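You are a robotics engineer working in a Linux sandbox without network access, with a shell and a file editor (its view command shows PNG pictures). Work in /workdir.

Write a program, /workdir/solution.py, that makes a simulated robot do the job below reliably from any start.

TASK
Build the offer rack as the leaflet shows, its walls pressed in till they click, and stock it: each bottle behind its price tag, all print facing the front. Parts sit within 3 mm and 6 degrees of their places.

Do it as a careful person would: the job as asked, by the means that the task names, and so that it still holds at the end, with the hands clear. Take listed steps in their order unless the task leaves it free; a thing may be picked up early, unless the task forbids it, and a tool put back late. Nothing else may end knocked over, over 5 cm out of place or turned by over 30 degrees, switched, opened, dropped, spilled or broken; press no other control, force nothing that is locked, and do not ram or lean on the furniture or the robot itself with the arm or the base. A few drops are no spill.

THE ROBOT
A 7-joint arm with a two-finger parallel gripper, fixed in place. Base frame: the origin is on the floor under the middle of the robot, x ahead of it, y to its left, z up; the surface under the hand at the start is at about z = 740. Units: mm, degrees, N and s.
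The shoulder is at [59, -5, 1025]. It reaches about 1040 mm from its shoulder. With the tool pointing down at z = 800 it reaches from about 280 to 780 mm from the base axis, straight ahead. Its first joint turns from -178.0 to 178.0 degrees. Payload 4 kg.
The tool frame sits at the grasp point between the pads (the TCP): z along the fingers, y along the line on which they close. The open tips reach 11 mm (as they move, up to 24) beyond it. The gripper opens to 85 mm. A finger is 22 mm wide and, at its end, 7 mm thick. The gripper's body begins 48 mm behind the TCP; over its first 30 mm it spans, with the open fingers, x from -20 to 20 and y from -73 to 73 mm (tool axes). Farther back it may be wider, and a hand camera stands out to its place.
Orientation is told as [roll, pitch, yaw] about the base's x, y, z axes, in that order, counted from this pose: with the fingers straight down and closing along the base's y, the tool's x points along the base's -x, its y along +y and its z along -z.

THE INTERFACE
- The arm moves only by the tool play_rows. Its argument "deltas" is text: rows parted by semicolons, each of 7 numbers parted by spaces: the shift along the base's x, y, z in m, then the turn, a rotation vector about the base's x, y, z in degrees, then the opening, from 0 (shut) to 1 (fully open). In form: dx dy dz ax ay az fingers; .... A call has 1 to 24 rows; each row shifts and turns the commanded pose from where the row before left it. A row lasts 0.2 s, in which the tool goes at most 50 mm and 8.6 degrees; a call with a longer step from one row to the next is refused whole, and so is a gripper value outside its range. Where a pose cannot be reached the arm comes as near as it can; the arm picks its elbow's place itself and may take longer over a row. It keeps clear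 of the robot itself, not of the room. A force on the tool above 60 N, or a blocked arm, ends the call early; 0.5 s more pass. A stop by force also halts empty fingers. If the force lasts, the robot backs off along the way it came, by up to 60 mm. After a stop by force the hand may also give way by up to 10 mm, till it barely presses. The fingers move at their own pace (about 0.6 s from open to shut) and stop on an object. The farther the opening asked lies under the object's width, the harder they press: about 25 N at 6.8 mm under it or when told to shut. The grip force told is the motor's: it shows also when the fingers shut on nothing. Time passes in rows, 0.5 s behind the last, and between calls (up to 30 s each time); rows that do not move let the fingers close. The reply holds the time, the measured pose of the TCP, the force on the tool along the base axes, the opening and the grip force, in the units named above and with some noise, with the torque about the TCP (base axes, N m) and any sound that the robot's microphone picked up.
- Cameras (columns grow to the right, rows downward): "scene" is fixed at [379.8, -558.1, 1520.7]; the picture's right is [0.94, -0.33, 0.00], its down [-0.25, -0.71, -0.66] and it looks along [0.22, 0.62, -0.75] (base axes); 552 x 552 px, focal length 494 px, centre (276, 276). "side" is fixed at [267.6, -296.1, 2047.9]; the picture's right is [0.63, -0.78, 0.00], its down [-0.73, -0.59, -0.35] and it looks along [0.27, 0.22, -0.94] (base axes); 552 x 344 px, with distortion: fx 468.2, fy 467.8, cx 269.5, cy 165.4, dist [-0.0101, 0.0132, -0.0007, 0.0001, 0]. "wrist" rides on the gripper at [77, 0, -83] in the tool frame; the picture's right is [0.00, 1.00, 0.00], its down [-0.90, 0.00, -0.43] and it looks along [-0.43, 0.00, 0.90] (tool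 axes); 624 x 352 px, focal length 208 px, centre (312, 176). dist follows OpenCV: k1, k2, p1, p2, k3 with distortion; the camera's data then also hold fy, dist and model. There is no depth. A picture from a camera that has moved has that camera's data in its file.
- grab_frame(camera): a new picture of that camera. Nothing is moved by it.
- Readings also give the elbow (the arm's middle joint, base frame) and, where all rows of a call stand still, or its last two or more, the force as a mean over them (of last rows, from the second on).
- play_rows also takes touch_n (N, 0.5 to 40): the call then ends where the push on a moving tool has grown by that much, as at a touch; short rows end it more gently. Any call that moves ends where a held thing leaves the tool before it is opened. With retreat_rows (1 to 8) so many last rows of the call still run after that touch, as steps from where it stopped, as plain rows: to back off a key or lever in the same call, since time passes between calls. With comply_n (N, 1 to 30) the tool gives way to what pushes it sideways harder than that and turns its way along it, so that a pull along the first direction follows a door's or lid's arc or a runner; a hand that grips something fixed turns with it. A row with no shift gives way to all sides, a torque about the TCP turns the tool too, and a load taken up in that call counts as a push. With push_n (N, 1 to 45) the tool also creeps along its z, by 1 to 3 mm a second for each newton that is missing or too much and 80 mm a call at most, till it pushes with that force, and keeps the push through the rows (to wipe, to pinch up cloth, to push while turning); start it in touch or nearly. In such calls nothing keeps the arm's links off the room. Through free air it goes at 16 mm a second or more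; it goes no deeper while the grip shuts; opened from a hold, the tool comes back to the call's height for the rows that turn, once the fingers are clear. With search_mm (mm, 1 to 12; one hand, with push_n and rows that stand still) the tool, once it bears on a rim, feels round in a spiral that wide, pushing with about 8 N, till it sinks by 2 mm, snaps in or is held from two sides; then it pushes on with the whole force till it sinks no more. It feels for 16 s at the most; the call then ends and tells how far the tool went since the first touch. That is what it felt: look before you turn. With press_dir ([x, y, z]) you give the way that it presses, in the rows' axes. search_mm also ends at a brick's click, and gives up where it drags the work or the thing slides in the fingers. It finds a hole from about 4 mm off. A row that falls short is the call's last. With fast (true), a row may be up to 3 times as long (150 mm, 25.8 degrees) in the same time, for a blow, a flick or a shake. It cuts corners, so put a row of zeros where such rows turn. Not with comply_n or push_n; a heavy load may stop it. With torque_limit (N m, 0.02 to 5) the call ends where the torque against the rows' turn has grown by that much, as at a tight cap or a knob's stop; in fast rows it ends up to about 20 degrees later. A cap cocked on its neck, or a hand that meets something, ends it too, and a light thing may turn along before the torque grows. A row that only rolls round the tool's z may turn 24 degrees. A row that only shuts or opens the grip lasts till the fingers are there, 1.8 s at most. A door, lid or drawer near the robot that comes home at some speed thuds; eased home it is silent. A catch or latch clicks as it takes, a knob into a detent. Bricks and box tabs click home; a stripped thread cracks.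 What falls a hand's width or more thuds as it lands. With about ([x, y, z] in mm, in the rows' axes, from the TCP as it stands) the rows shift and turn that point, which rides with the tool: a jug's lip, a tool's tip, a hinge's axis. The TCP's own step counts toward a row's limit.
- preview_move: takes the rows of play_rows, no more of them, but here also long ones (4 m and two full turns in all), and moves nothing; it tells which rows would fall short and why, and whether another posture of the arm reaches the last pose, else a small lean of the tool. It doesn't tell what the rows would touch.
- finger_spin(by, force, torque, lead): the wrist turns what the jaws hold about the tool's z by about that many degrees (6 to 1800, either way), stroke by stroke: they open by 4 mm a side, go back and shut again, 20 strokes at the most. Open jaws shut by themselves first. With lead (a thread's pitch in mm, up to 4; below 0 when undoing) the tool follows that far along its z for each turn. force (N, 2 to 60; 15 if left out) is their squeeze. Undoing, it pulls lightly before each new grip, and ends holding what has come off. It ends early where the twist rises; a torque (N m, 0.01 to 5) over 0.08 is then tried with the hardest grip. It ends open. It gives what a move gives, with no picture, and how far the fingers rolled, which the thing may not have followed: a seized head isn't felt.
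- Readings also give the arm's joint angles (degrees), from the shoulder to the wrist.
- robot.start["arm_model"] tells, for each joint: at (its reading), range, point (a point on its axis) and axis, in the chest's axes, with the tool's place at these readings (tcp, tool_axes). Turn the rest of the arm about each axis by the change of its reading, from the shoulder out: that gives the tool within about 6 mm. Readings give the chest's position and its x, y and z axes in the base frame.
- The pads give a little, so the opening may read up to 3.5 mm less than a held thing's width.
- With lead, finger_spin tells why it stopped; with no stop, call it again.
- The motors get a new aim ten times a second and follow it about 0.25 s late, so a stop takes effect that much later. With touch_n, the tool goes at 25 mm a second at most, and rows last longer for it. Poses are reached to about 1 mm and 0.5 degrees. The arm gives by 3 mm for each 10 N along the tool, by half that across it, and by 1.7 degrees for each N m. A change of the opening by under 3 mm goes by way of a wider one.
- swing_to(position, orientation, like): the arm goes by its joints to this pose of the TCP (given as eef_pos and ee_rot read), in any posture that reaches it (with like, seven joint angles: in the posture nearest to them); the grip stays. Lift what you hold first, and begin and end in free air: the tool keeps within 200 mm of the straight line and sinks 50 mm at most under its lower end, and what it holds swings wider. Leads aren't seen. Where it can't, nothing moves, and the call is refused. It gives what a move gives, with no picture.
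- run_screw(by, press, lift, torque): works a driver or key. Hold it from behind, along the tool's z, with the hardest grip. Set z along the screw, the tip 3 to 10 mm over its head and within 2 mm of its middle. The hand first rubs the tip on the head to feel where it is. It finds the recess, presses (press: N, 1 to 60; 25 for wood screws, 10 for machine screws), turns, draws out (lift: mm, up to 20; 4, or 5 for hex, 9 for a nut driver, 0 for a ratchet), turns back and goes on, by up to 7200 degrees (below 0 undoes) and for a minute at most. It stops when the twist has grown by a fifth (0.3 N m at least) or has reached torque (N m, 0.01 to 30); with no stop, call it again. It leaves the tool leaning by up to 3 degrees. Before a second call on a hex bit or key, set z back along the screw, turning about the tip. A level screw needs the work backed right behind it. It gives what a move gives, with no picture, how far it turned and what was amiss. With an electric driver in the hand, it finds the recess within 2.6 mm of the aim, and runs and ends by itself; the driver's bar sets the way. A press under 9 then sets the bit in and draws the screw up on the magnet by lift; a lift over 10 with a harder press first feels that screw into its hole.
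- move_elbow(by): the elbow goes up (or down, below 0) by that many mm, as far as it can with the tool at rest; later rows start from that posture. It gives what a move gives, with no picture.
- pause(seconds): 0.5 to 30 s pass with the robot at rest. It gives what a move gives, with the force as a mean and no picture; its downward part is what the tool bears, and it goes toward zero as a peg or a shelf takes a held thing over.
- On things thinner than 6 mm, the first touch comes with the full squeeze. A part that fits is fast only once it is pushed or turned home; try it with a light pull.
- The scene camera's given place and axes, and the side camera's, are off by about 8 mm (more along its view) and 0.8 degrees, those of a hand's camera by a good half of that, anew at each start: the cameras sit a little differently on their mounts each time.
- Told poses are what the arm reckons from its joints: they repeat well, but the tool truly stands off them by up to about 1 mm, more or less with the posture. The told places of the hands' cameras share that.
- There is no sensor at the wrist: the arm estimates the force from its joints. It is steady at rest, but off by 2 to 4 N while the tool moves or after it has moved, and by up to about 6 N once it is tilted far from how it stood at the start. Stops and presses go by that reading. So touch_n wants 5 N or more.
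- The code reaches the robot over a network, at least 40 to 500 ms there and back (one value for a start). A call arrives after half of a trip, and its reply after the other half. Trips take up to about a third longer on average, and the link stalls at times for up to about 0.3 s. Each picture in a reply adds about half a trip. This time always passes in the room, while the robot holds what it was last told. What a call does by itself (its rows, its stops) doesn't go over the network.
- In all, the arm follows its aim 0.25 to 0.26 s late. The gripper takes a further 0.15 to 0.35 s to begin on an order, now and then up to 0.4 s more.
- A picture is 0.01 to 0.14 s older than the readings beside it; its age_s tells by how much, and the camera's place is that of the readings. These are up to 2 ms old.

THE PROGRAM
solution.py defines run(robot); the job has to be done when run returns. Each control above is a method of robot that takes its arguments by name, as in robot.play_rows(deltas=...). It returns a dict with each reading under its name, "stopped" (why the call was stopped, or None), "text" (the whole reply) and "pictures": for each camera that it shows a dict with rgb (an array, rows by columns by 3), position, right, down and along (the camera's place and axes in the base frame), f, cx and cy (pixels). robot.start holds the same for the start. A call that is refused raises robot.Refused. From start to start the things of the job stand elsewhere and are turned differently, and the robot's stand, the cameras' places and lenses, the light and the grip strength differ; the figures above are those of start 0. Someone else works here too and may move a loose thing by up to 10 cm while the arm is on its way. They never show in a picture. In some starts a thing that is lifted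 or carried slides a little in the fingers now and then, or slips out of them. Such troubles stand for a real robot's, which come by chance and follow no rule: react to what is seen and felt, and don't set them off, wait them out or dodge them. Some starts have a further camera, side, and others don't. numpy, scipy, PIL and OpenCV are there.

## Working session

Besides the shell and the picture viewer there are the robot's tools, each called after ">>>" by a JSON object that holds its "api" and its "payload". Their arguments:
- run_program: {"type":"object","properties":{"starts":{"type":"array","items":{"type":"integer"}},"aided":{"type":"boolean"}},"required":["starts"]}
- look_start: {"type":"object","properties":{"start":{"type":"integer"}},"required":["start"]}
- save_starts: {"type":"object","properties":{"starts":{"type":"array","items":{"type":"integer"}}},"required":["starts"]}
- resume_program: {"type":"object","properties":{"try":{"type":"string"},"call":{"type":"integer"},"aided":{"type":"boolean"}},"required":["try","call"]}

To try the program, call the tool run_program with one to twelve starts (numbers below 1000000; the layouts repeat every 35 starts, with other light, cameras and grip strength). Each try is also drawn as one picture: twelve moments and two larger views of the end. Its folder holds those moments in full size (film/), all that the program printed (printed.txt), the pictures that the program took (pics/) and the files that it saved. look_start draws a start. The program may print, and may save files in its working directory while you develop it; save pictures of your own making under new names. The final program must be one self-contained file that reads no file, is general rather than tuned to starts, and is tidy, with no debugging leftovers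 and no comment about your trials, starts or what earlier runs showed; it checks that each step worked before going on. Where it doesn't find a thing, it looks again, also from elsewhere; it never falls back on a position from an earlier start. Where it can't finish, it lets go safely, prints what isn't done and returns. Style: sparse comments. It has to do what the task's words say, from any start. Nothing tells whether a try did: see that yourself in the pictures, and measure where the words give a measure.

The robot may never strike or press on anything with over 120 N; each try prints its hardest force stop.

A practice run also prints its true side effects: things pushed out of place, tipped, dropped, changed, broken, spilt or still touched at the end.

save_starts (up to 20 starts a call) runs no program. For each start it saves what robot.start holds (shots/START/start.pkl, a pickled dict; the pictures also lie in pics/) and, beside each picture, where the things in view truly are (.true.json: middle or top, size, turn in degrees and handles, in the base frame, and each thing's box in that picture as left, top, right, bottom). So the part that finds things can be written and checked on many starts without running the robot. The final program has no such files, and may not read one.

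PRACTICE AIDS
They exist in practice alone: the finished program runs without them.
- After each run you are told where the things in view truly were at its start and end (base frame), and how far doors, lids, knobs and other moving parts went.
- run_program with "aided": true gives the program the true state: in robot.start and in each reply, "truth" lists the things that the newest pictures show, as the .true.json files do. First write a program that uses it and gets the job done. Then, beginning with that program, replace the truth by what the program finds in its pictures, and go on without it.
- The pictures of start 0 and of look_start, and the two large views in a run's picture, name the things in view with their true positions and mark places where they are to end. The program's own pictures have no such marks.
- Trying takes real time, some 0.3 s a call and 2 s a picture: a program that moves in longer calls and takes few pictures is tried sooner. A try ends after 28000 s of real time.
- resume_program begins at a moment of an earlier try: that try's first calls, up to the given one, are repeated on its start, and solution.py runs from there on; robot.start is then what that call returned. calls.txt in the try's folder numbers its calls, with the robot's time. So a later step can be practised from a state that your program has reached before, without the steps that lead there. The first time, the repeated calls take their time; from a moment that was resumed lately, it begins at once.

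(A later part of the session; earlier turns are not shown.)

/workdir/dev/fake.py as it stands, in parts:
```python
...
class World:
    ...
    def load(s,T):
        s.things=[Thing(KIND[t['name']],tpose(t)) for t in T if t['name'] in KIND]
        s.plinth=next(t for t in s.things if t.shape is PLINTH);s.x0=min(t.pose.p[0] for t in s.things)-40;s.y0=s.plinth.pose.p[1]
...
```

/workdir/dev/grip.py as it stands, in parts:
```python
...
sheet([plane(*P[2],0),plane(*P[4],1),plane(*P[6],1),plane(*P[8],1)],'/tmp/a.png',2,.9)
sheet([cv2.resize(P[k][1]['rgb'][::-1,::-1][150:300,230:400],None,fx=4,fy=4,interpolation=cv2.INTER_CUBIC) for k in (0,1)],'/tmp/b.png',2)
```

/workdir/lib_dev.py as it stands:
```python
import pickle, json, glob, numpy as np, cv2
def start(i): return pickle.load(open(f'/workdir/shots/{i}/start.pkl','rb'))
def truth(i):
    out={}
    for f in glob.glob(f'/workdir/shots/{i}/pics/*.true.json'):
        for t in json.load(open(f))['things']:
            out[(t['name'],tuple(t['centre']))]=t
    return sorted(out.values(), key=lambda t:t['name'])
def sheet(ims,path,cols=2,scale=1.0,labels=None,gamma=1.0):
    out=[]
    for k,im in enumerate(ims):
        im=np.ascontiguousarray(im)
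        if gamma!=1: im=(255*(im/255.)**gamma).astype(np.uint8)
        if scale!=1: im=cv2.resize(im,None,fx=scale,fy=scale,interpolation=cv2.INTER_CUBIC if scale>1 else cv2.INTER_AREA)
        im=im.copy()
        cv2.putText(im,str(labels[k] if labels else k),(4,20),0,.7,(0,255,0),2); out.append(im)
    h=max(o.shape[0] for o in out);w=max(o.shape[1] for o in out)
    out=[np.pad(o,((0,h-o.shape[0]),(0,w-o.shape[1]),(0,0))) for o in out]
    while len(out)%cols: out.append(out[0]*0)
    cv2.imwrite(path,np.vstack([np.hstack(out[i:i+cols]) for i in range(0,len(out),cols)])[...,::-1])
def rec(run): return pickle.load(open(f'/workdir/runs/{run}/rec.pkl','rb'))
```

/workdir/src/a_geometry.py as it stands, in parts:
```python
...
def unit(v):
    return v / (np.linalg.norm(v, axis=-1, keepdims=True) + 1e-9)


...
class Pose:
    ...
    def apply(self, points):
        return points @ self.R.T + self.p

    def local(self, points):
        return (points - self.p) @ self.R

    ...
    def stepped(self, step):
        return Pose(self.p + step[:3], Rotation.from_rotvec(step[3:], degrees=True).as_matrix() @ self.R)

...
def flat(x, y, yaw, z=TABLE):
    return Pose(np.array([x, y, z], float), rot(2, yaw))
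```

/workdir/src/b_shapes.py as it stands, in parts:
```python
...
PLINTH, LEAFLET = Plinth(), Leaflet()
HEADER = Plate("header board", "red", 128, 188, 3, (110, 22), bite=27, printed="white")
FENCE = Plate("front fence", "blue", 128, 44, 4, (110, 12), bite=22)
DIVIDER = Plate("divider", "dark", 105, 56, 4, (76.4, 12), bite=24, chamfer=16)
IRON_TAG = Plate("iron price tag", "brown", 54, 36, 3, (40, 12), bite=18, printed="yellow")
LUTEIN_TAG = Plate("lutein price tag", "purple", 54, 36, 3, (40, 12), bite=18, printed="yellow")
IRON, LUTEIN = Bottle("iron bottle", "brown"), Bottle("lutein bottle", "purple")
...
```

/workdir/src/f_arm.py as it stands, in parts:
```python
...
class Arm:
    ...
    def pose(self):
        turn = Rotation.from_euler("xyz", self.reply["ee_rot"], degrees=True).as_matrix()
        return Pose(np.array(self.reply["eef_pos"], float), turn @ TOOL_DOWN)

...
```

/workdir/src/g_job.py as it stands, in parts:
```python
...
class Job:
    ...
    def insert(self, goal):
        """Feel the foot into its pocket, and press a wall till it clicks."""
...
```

View /tmp/a.png

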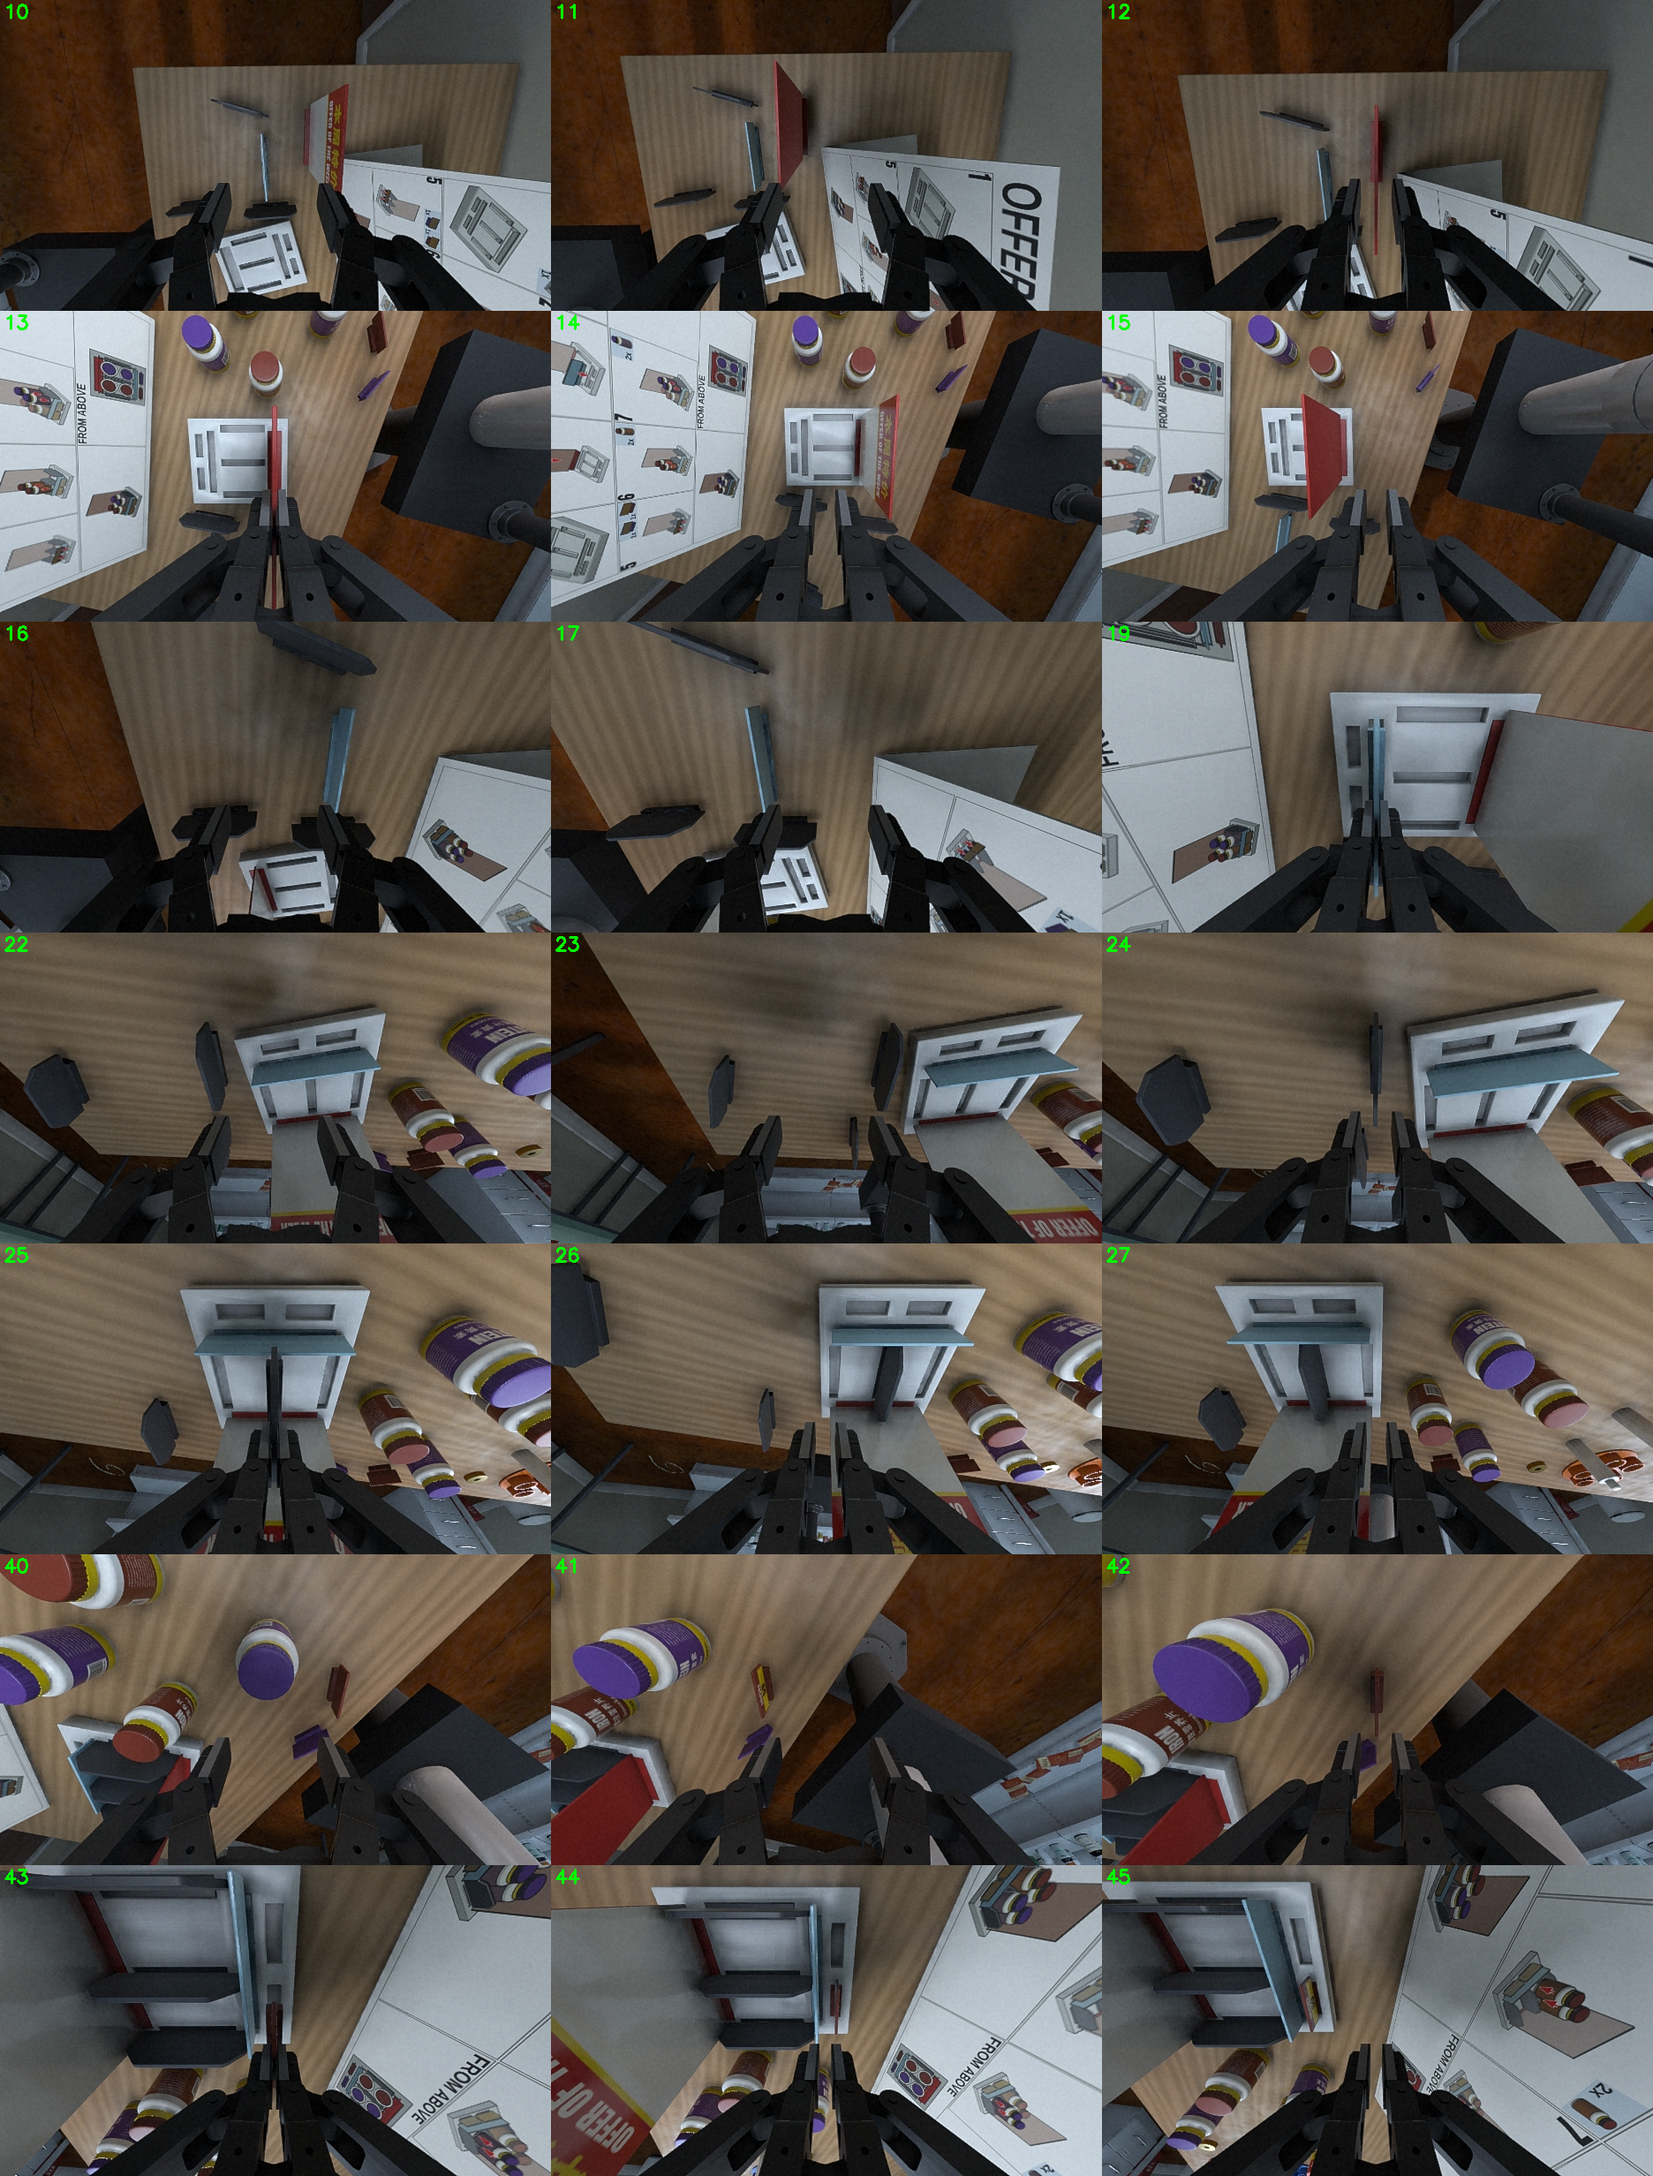

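```bash
cd /workdir && cat > dev/v0.py <<'EOF'
import sys; sys.path.insert(0,'/workdir')
from lib_dev import *
exec(''.join(open(f'/workdir/src/{n}.py').read() for n in('a_geometry','b_shapes','c_kin')))
from scipy.spatial import ConvexHull
np.set_printoptions(suppress=True,linewidth=170,precision=2)
KIND={'rack plinth':PLINTH,'red header board':HEADER,'blue front fence':FENCE,'grey divider':DIVIDER,'brown price tag':IRON_TAG,'purple price tag':LUTEIN_TAG,'small iron bottle':IRON,'small lutein bottle':LUTEIN,'leaflet':LEAFLET}
def tpose(t):
    p=flat(*t['centre'][:2],t['yaw']+(90 if 'div' in t['name'] else 0),t['centre'][2]-t['size'][2]/2)
    return p@flat(0,-96.5,0,0) if t['name']=='leaflet' else p
def told(pic):
    U,_,W=np.linalg.svd(np.array([pic['right'],pic['down'],pic['along']]).T)
    return Pose(np.array(pic['position'],float),U@W)
I3=Pose(np.zeros(3),np.eye(3))
def proj(pic,c,X):
    Y=(told(pic)@I3.stepped(c)).local(X)
    return Y[...,:2]/Y[...,2:]*pic['f']+[pic['cx']-.5,pic['cy']-.5]
def rect(cx,cy,w,h,z):
    c=np.array([[cx-w/2,cy-h/2,z],[cx+w/2,cy-h/2,z],[cx+w/2,cy+h/2,z],[cx-w/2,cy+h/2,z]])
    t=np.linspace(.1,.9,10)[:,None]
    return np.vstack([c[i]+t*(c[(i+1)%4]-c[i]) for i in range(4)]),np.vstack([np.tile(unit(c[(i+1)%4]-c[i]),(10,1)) for i in range(4)])
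def find(v,c,pose,X,T,w):
    u=proj(v,c,pose.apply(X));t=unit(proj(v,c,pose.apply(X+T))-u)
    n=np.c_[-t[:,1],t[:,0]];s=np.arange(-w-2,w+2.01,.25)
    im=v['rgb'].astype(float).mean(2)
    pr=np.mean([map_coordinates(im,(u[:,None]+k*t[:,None]+s[None,:,None]*n[:,None])[...,::-1].transpose(2,0,1),order=1) for k in(-1,0,1)],0)
    g=np.abs(gaussian_filter1d(pr,2.5,order=1,axis=1));g[:,:8]=0;g[:,-8:]=0
    k=g.argmax(1);r=np.arange(len(k));a,b,d=g[r,k-1],g[r,k],g[r,k+1]
    o=s[k]+.25*.5*(a-d)/(a-2*b+d-1e-9)
    ok=(u[:,0]>5)&(u[:,0]<619)&(u[:,1]>5)&(u[:,1]<215)&(b>1)
    return u+o[:,None]*n,n,ok
def calib(R):
    V=[v['pic'] for v in R[:10] if v['gap']>80]
    t=next(t for v in R[:6] for t in v['truth'] if 'plinth' in t['name'])
    x=np.r_[t['centre'][:2],t['yaw'],np.zeros(6)]
    for w in (9,6,3,2,2,1.5):
        rs=[rect(0,0,152,172,22)]+([rect(*p,22) for p in PLINTH.pockets] if w<3 else [])
        X,T=np.vstack([a for a,b in rs]),np.vstack([b for a,b in rs])
        M=[find(v,x[3:],flat(*x[:3]),X,T,w) for v in V]
        def res(x): return np.r_[np.concatenate([(((proj(v,x[3:],flat(*x[:3]).apply(X))-q)*n).sum(1))[ok] for v,(q,n,ok) in zip(V,M)]),x[3:]*.2]
        s=least_squares(res,x,loss='cauchy',f_scale=w/6);x=s.x
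    return x,np.median(abs(s.fun)),np.r_[t['centre'][:2],t['yaw']]
if __name__=='__main__':
    out={}
    for run in [f'010_start{i}' for i in range(101,113)]+['009_start0','009_start19','009_start24']:
        R=rec(run);x,m,t=calib(R);out[run]=x[3:]
        print(run,x[:3]-t,x[3:],round(m,2),R[0]['pic']['f'],len(R))
    pickle.dump(out,open('/workdir/dev/cal.pkl','wb'))
EOF
OMP_NUM_THREADS=1 python dev/v0.py
```

```text
010_start101 [0.41 0.15 0.18] [ 0.06 -0.79 -2.82  0.04  0.33 -0.19] 0.14 207.6 76
010_start102 [ 0.13  0.29 -0.32] [ 3.31  0.14 -3.23 -0.13 -0.36  0.28] 0.19 207.6 76
010_start103 [-0.1  -0.98 -0.27] [-2.11  0.54 -3.46 -0.39  0.37 -0.32] 0.13 207.6 85
010_start104 [-0.07  0.87 -0.09] [ 2.8  -3.33 -4.07  0.3   0.36  0.45] 0.14 207.6 87
010_start105 [-0.63 -0.12  0.17] [-0.5   2.12 -5.79  0.3   0.44 -0.07] 0.15 207.6 25
010_start106 [-0.71  0.26 -0.02] [-1.59 -0.89 -5.39 -0.09  0.17  0.56] 0.14 207.6 72
010_start107 [ 0.2  -1.3  -0.23] [-0.39  0.01 -5.3   0.06 -0.12  0.5 ] 0.17 207.6 43
010_start108 [0.31 1.4  0.4 ] [-1.77  0.75  5.58 -0.08  0.09  0.06] 0.22 207.6 94
010_start109 [0.79 1.32 0.01] [-1.72  0.96  6.25  0.56  0.27  0.  ] 0.17 207.6 74
010_start110 [-1.36  0.25  0.2 ] [ 0.82  2.96 -7.23  0.12 -0.15  0.07] 0.19 207.6 76
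010_start111 [ 0.45 -0.5  -0.62] [-3.17 -1.98 -3.31  0.69 -0.09 -0.25] 0.2 207.6 76
010_start112 [-0.88  1.02 -0.43] [-0.08  3.63 -5.77  0.15 -0.35 -0.16] 0.18 207.6 75
009_start0 [-0.31  1.77  0.25] [ 0.18  0.82 -0.59 -0.15  0.11  0.01] 0.18 207.6 99
009_start19 [-0.28  0.83 -0.46] [ 2.7  -1.47 -8.46 -0.21 -0.13 -0.62] 0.16 207.6 37
009_start24 [ 0.02 -1.07 -0.34] [-0.82  1.37 -0.75 -0.29 -0.27  0.19] 0.16 207.6 84
```

```bash
cd /workdir && cat > dev/v1.py <<'EOF'
from v0 import *
CAL=pickle.load(open('/workdir/dev/cal.pkl','rb'))
def grab(v,c,X):
    u=proj(v['pic'],c,X).astype('f4');return cv2.remap(v['pic']['rgb'],u[...,0],u[...,1],cv2.INTER_CUBIC)
def ticks(im,k,z1,x0):
    im=(255*(im/255)**.7).astype('u1')
    for z in range(0,int(z1),10 if z1<200 else 20): cv2.line(im,(0,int((z1-z)*k)),(12,int((z1-z)*k)),(0,255,0));cv2.putText(im,str(z),(14,int((z1-z)*k)+4),0,.4,(0,255,0))
    for x in range(-400,400,10 if z1<200 else 40): cv2.line(im,(int((x-x0)*k),0),(int((x-x0)*k),8),(0,255,0)); x%20==0 and cv2.putText(im,str(x),(int((x-x0)*k)-8,20),0,.35,(0,255,0))
    return im
if __name__=='__main__':
    ims=[]
    cands={}
    for run in ['010_start101','010_start102','010_start104','010_start109']:
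        R=rec(run);c=CAL[run]
        for k,v in enumerate(R):
            for t in v['truth']:
                s=KIND.get(t['name'])
                if s is None or t['tilt'] or t['foot_top_z'][0]>741: continue
                T=tpose(t);cam=told(v['pic']);e=T.local(cam.p)-(0,0,t['size'][2]/2);m=proj(v['pic'],c,np.array(t['centre']))
                if 40<m[0]<580 and 40<m[1]<190 and cam.local(np.array(t['centre']))[2]>0:
                    cands.setdefault(s.name,[]).append((-e[1]/np.linalg.norm(e)**2,run,k,T,v,c,np.hypot(*e[:2])/np.linalg.norm(e)**2))
    for name,W,H,k in(('header board',75,200,2.5),('iron price tag',32,42,8),('lutein price tag',32,42,8),('iron bottle',35,92,5.5),('lutein bottle',35,92,5.5),('front fence',70,50,4)):
        _,run,i,T,v,c,_=max(cands[name],key=lambda a:a[0])
        a,b=np.meshgrid(np.arange(-W,W,1/k),np.arange(H,-4,-1/k))
        y=a*0-1.5
        if 'bottle' in name:
            r=np.interp(b,[0,56,62,66,85],[24.5,24.5,22,20,20]);y=-np.sqrt(np.maximum(r*r-a*a,0))
        ims.append(ticks(grab(v,c,T.apply(np.stack([a,y,b],-1))),k,H,-W))
    sheet(ims,'/tmp/a.png',3)
    # leaflet seen from its side: rectify the end planes
    ims=[]
    for run,i in(('010_start106',-3),('010_start101',11),('010_start104',3),('010_start104',2)):
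        R=rec(run);c=CAL[run];v=R[i];t=next(t for u in R[:14] for t in u['truth'] if t['name']=='leaflet');T=tpose(t)
        x=np.sign(T.local(told(v['pic']).p)[0])*210
        a,b=np.meshgrid(np.arange(-20,230,.5),np.arange(280,-10,-.5))
        ims.append(ticks(grab(v,c,T.apply(np.stack([a*0+x,a,b],-1))),2,280,-20))
    sheet(ims,'/tmp/b.png',4)
EOF
cd dev && python v1.py
```

```text
Traceback (most recent call last):
  File "/workdir/dev/v1.py", line 29, in <module>
    sheet(ims,'/tmp/a.png',3)
    ~~~~~^^^^^^^^^^^^^^^^^^^^
TypeError: sheet() missing 1 required positional argument: 'step'
```

View /tmp/a.png

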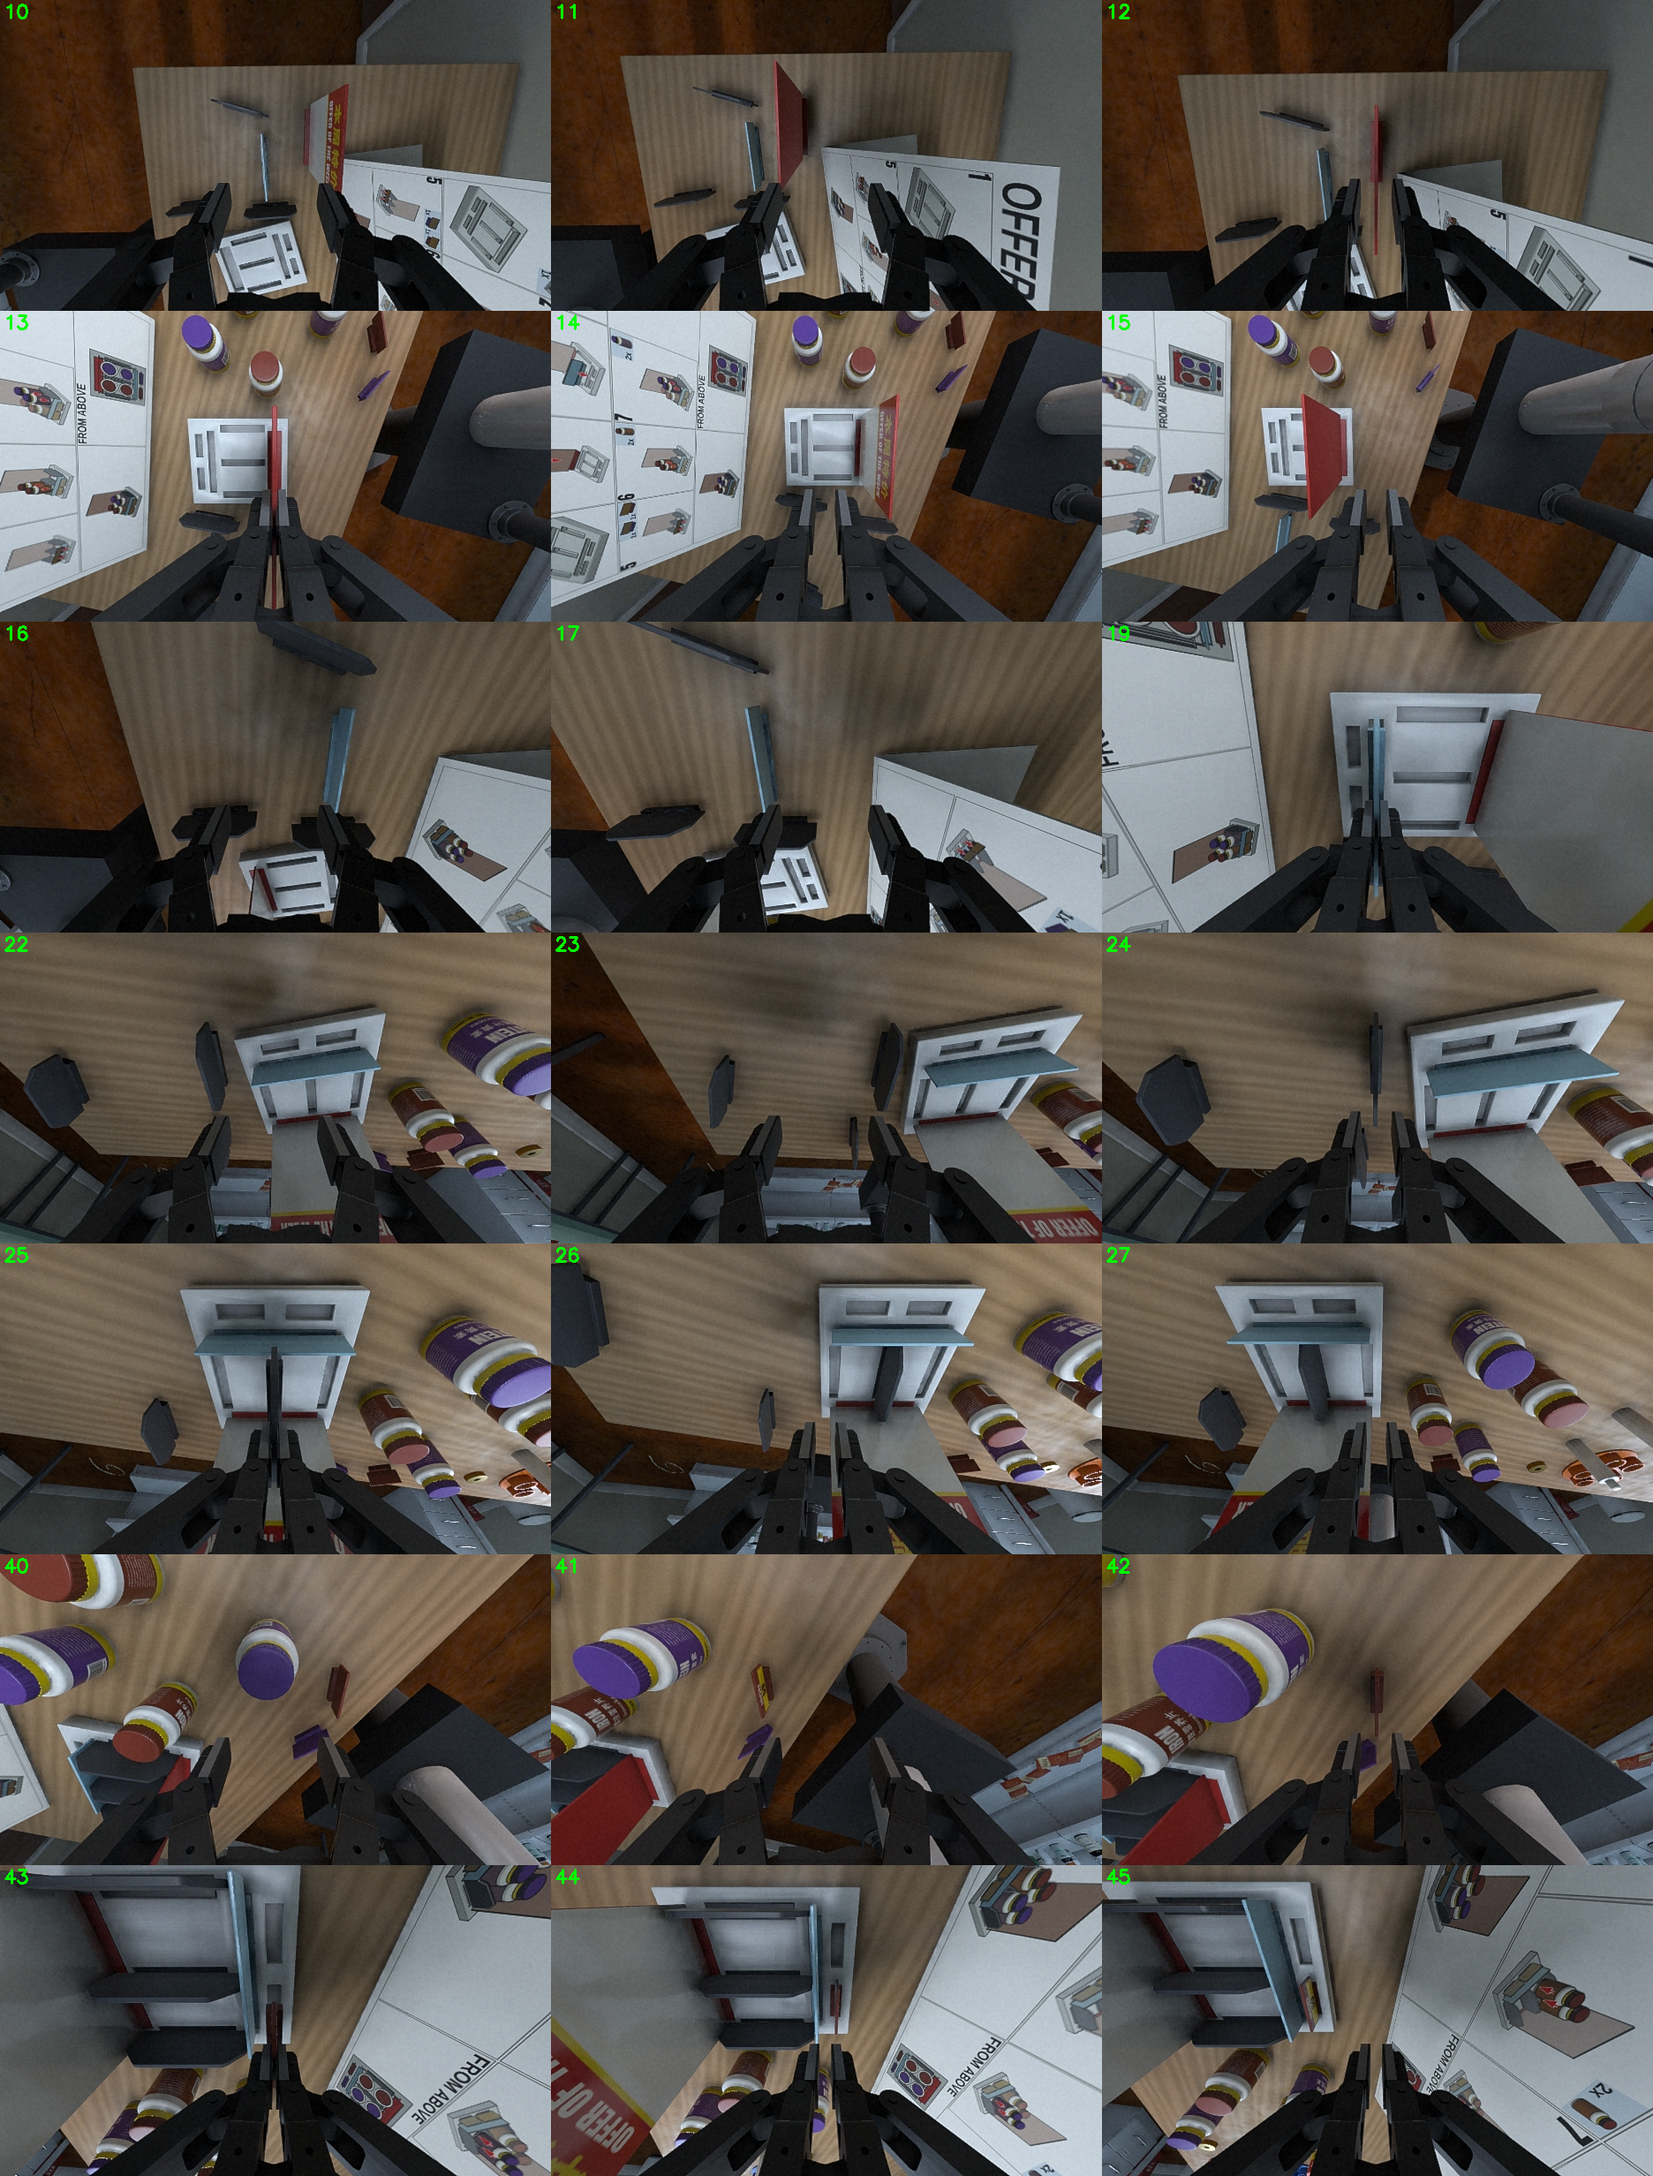

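View /tmp/b.png

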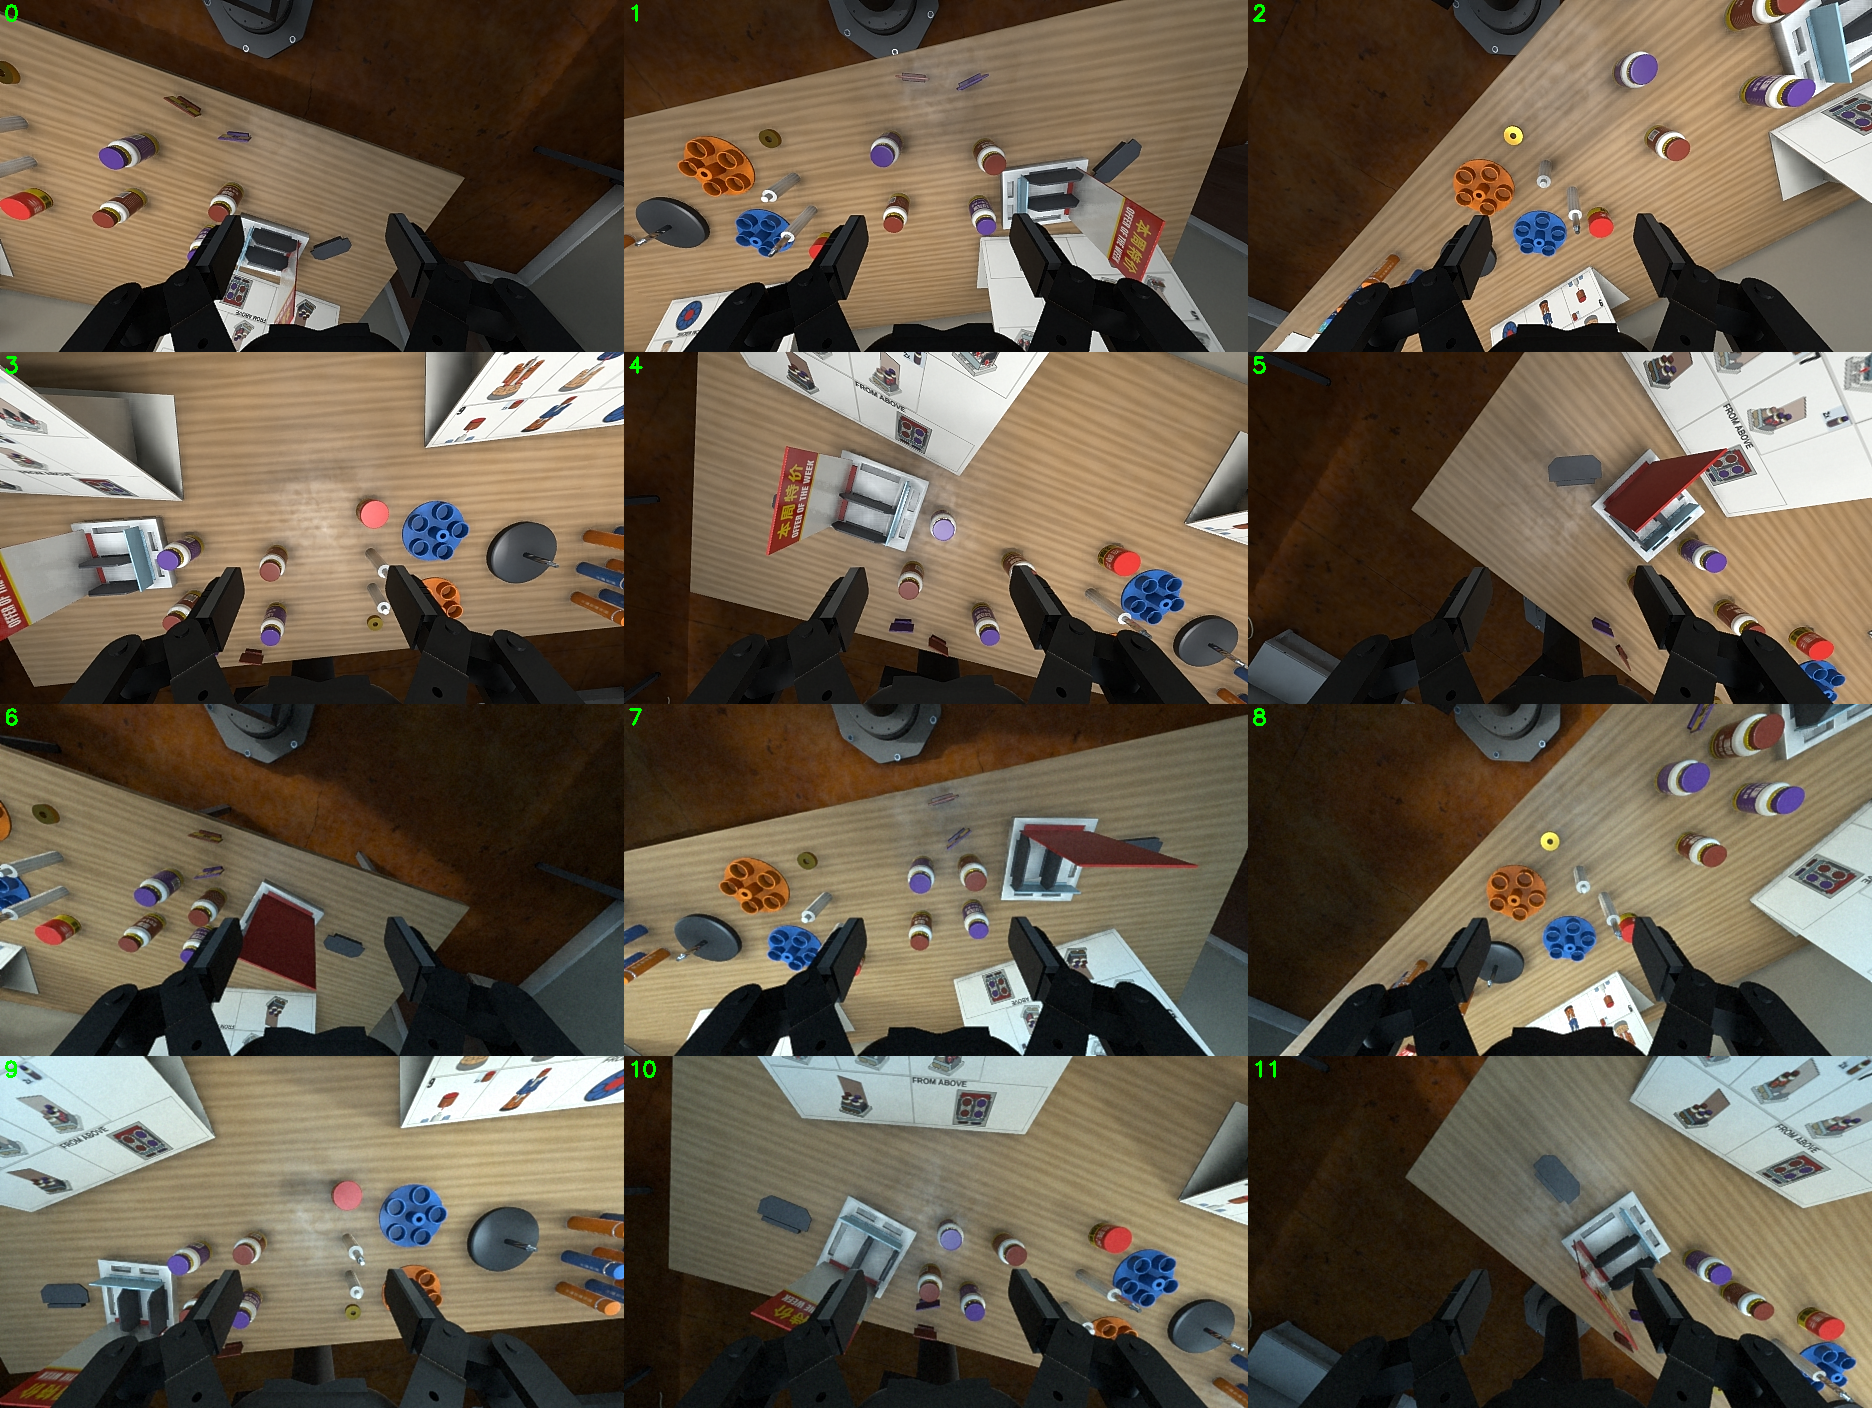

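```bash
cd /workdir && echo "montage=sheet" >> lib_dev.py && sed -i "s/    sheet(ims/    montage(ims/" dev/v1.py && rm /tmp/a.png /tmp/b.png && cd dev && python v1.py && python -c "
import cv2,numpy as np
a=cv2.imread('/tmp/a.png');b=cv2.imread('/tmp/b.png');b=cv2.resize(b,(a.shape[1],int(b.shape[0]*a.shape[1]/b.shape[1])),interpolation=cv2.INTER_AREA);cv2.imwrite('/tmp/a.png',np.vstack([a,b]))"
```

```text
(no output)
```

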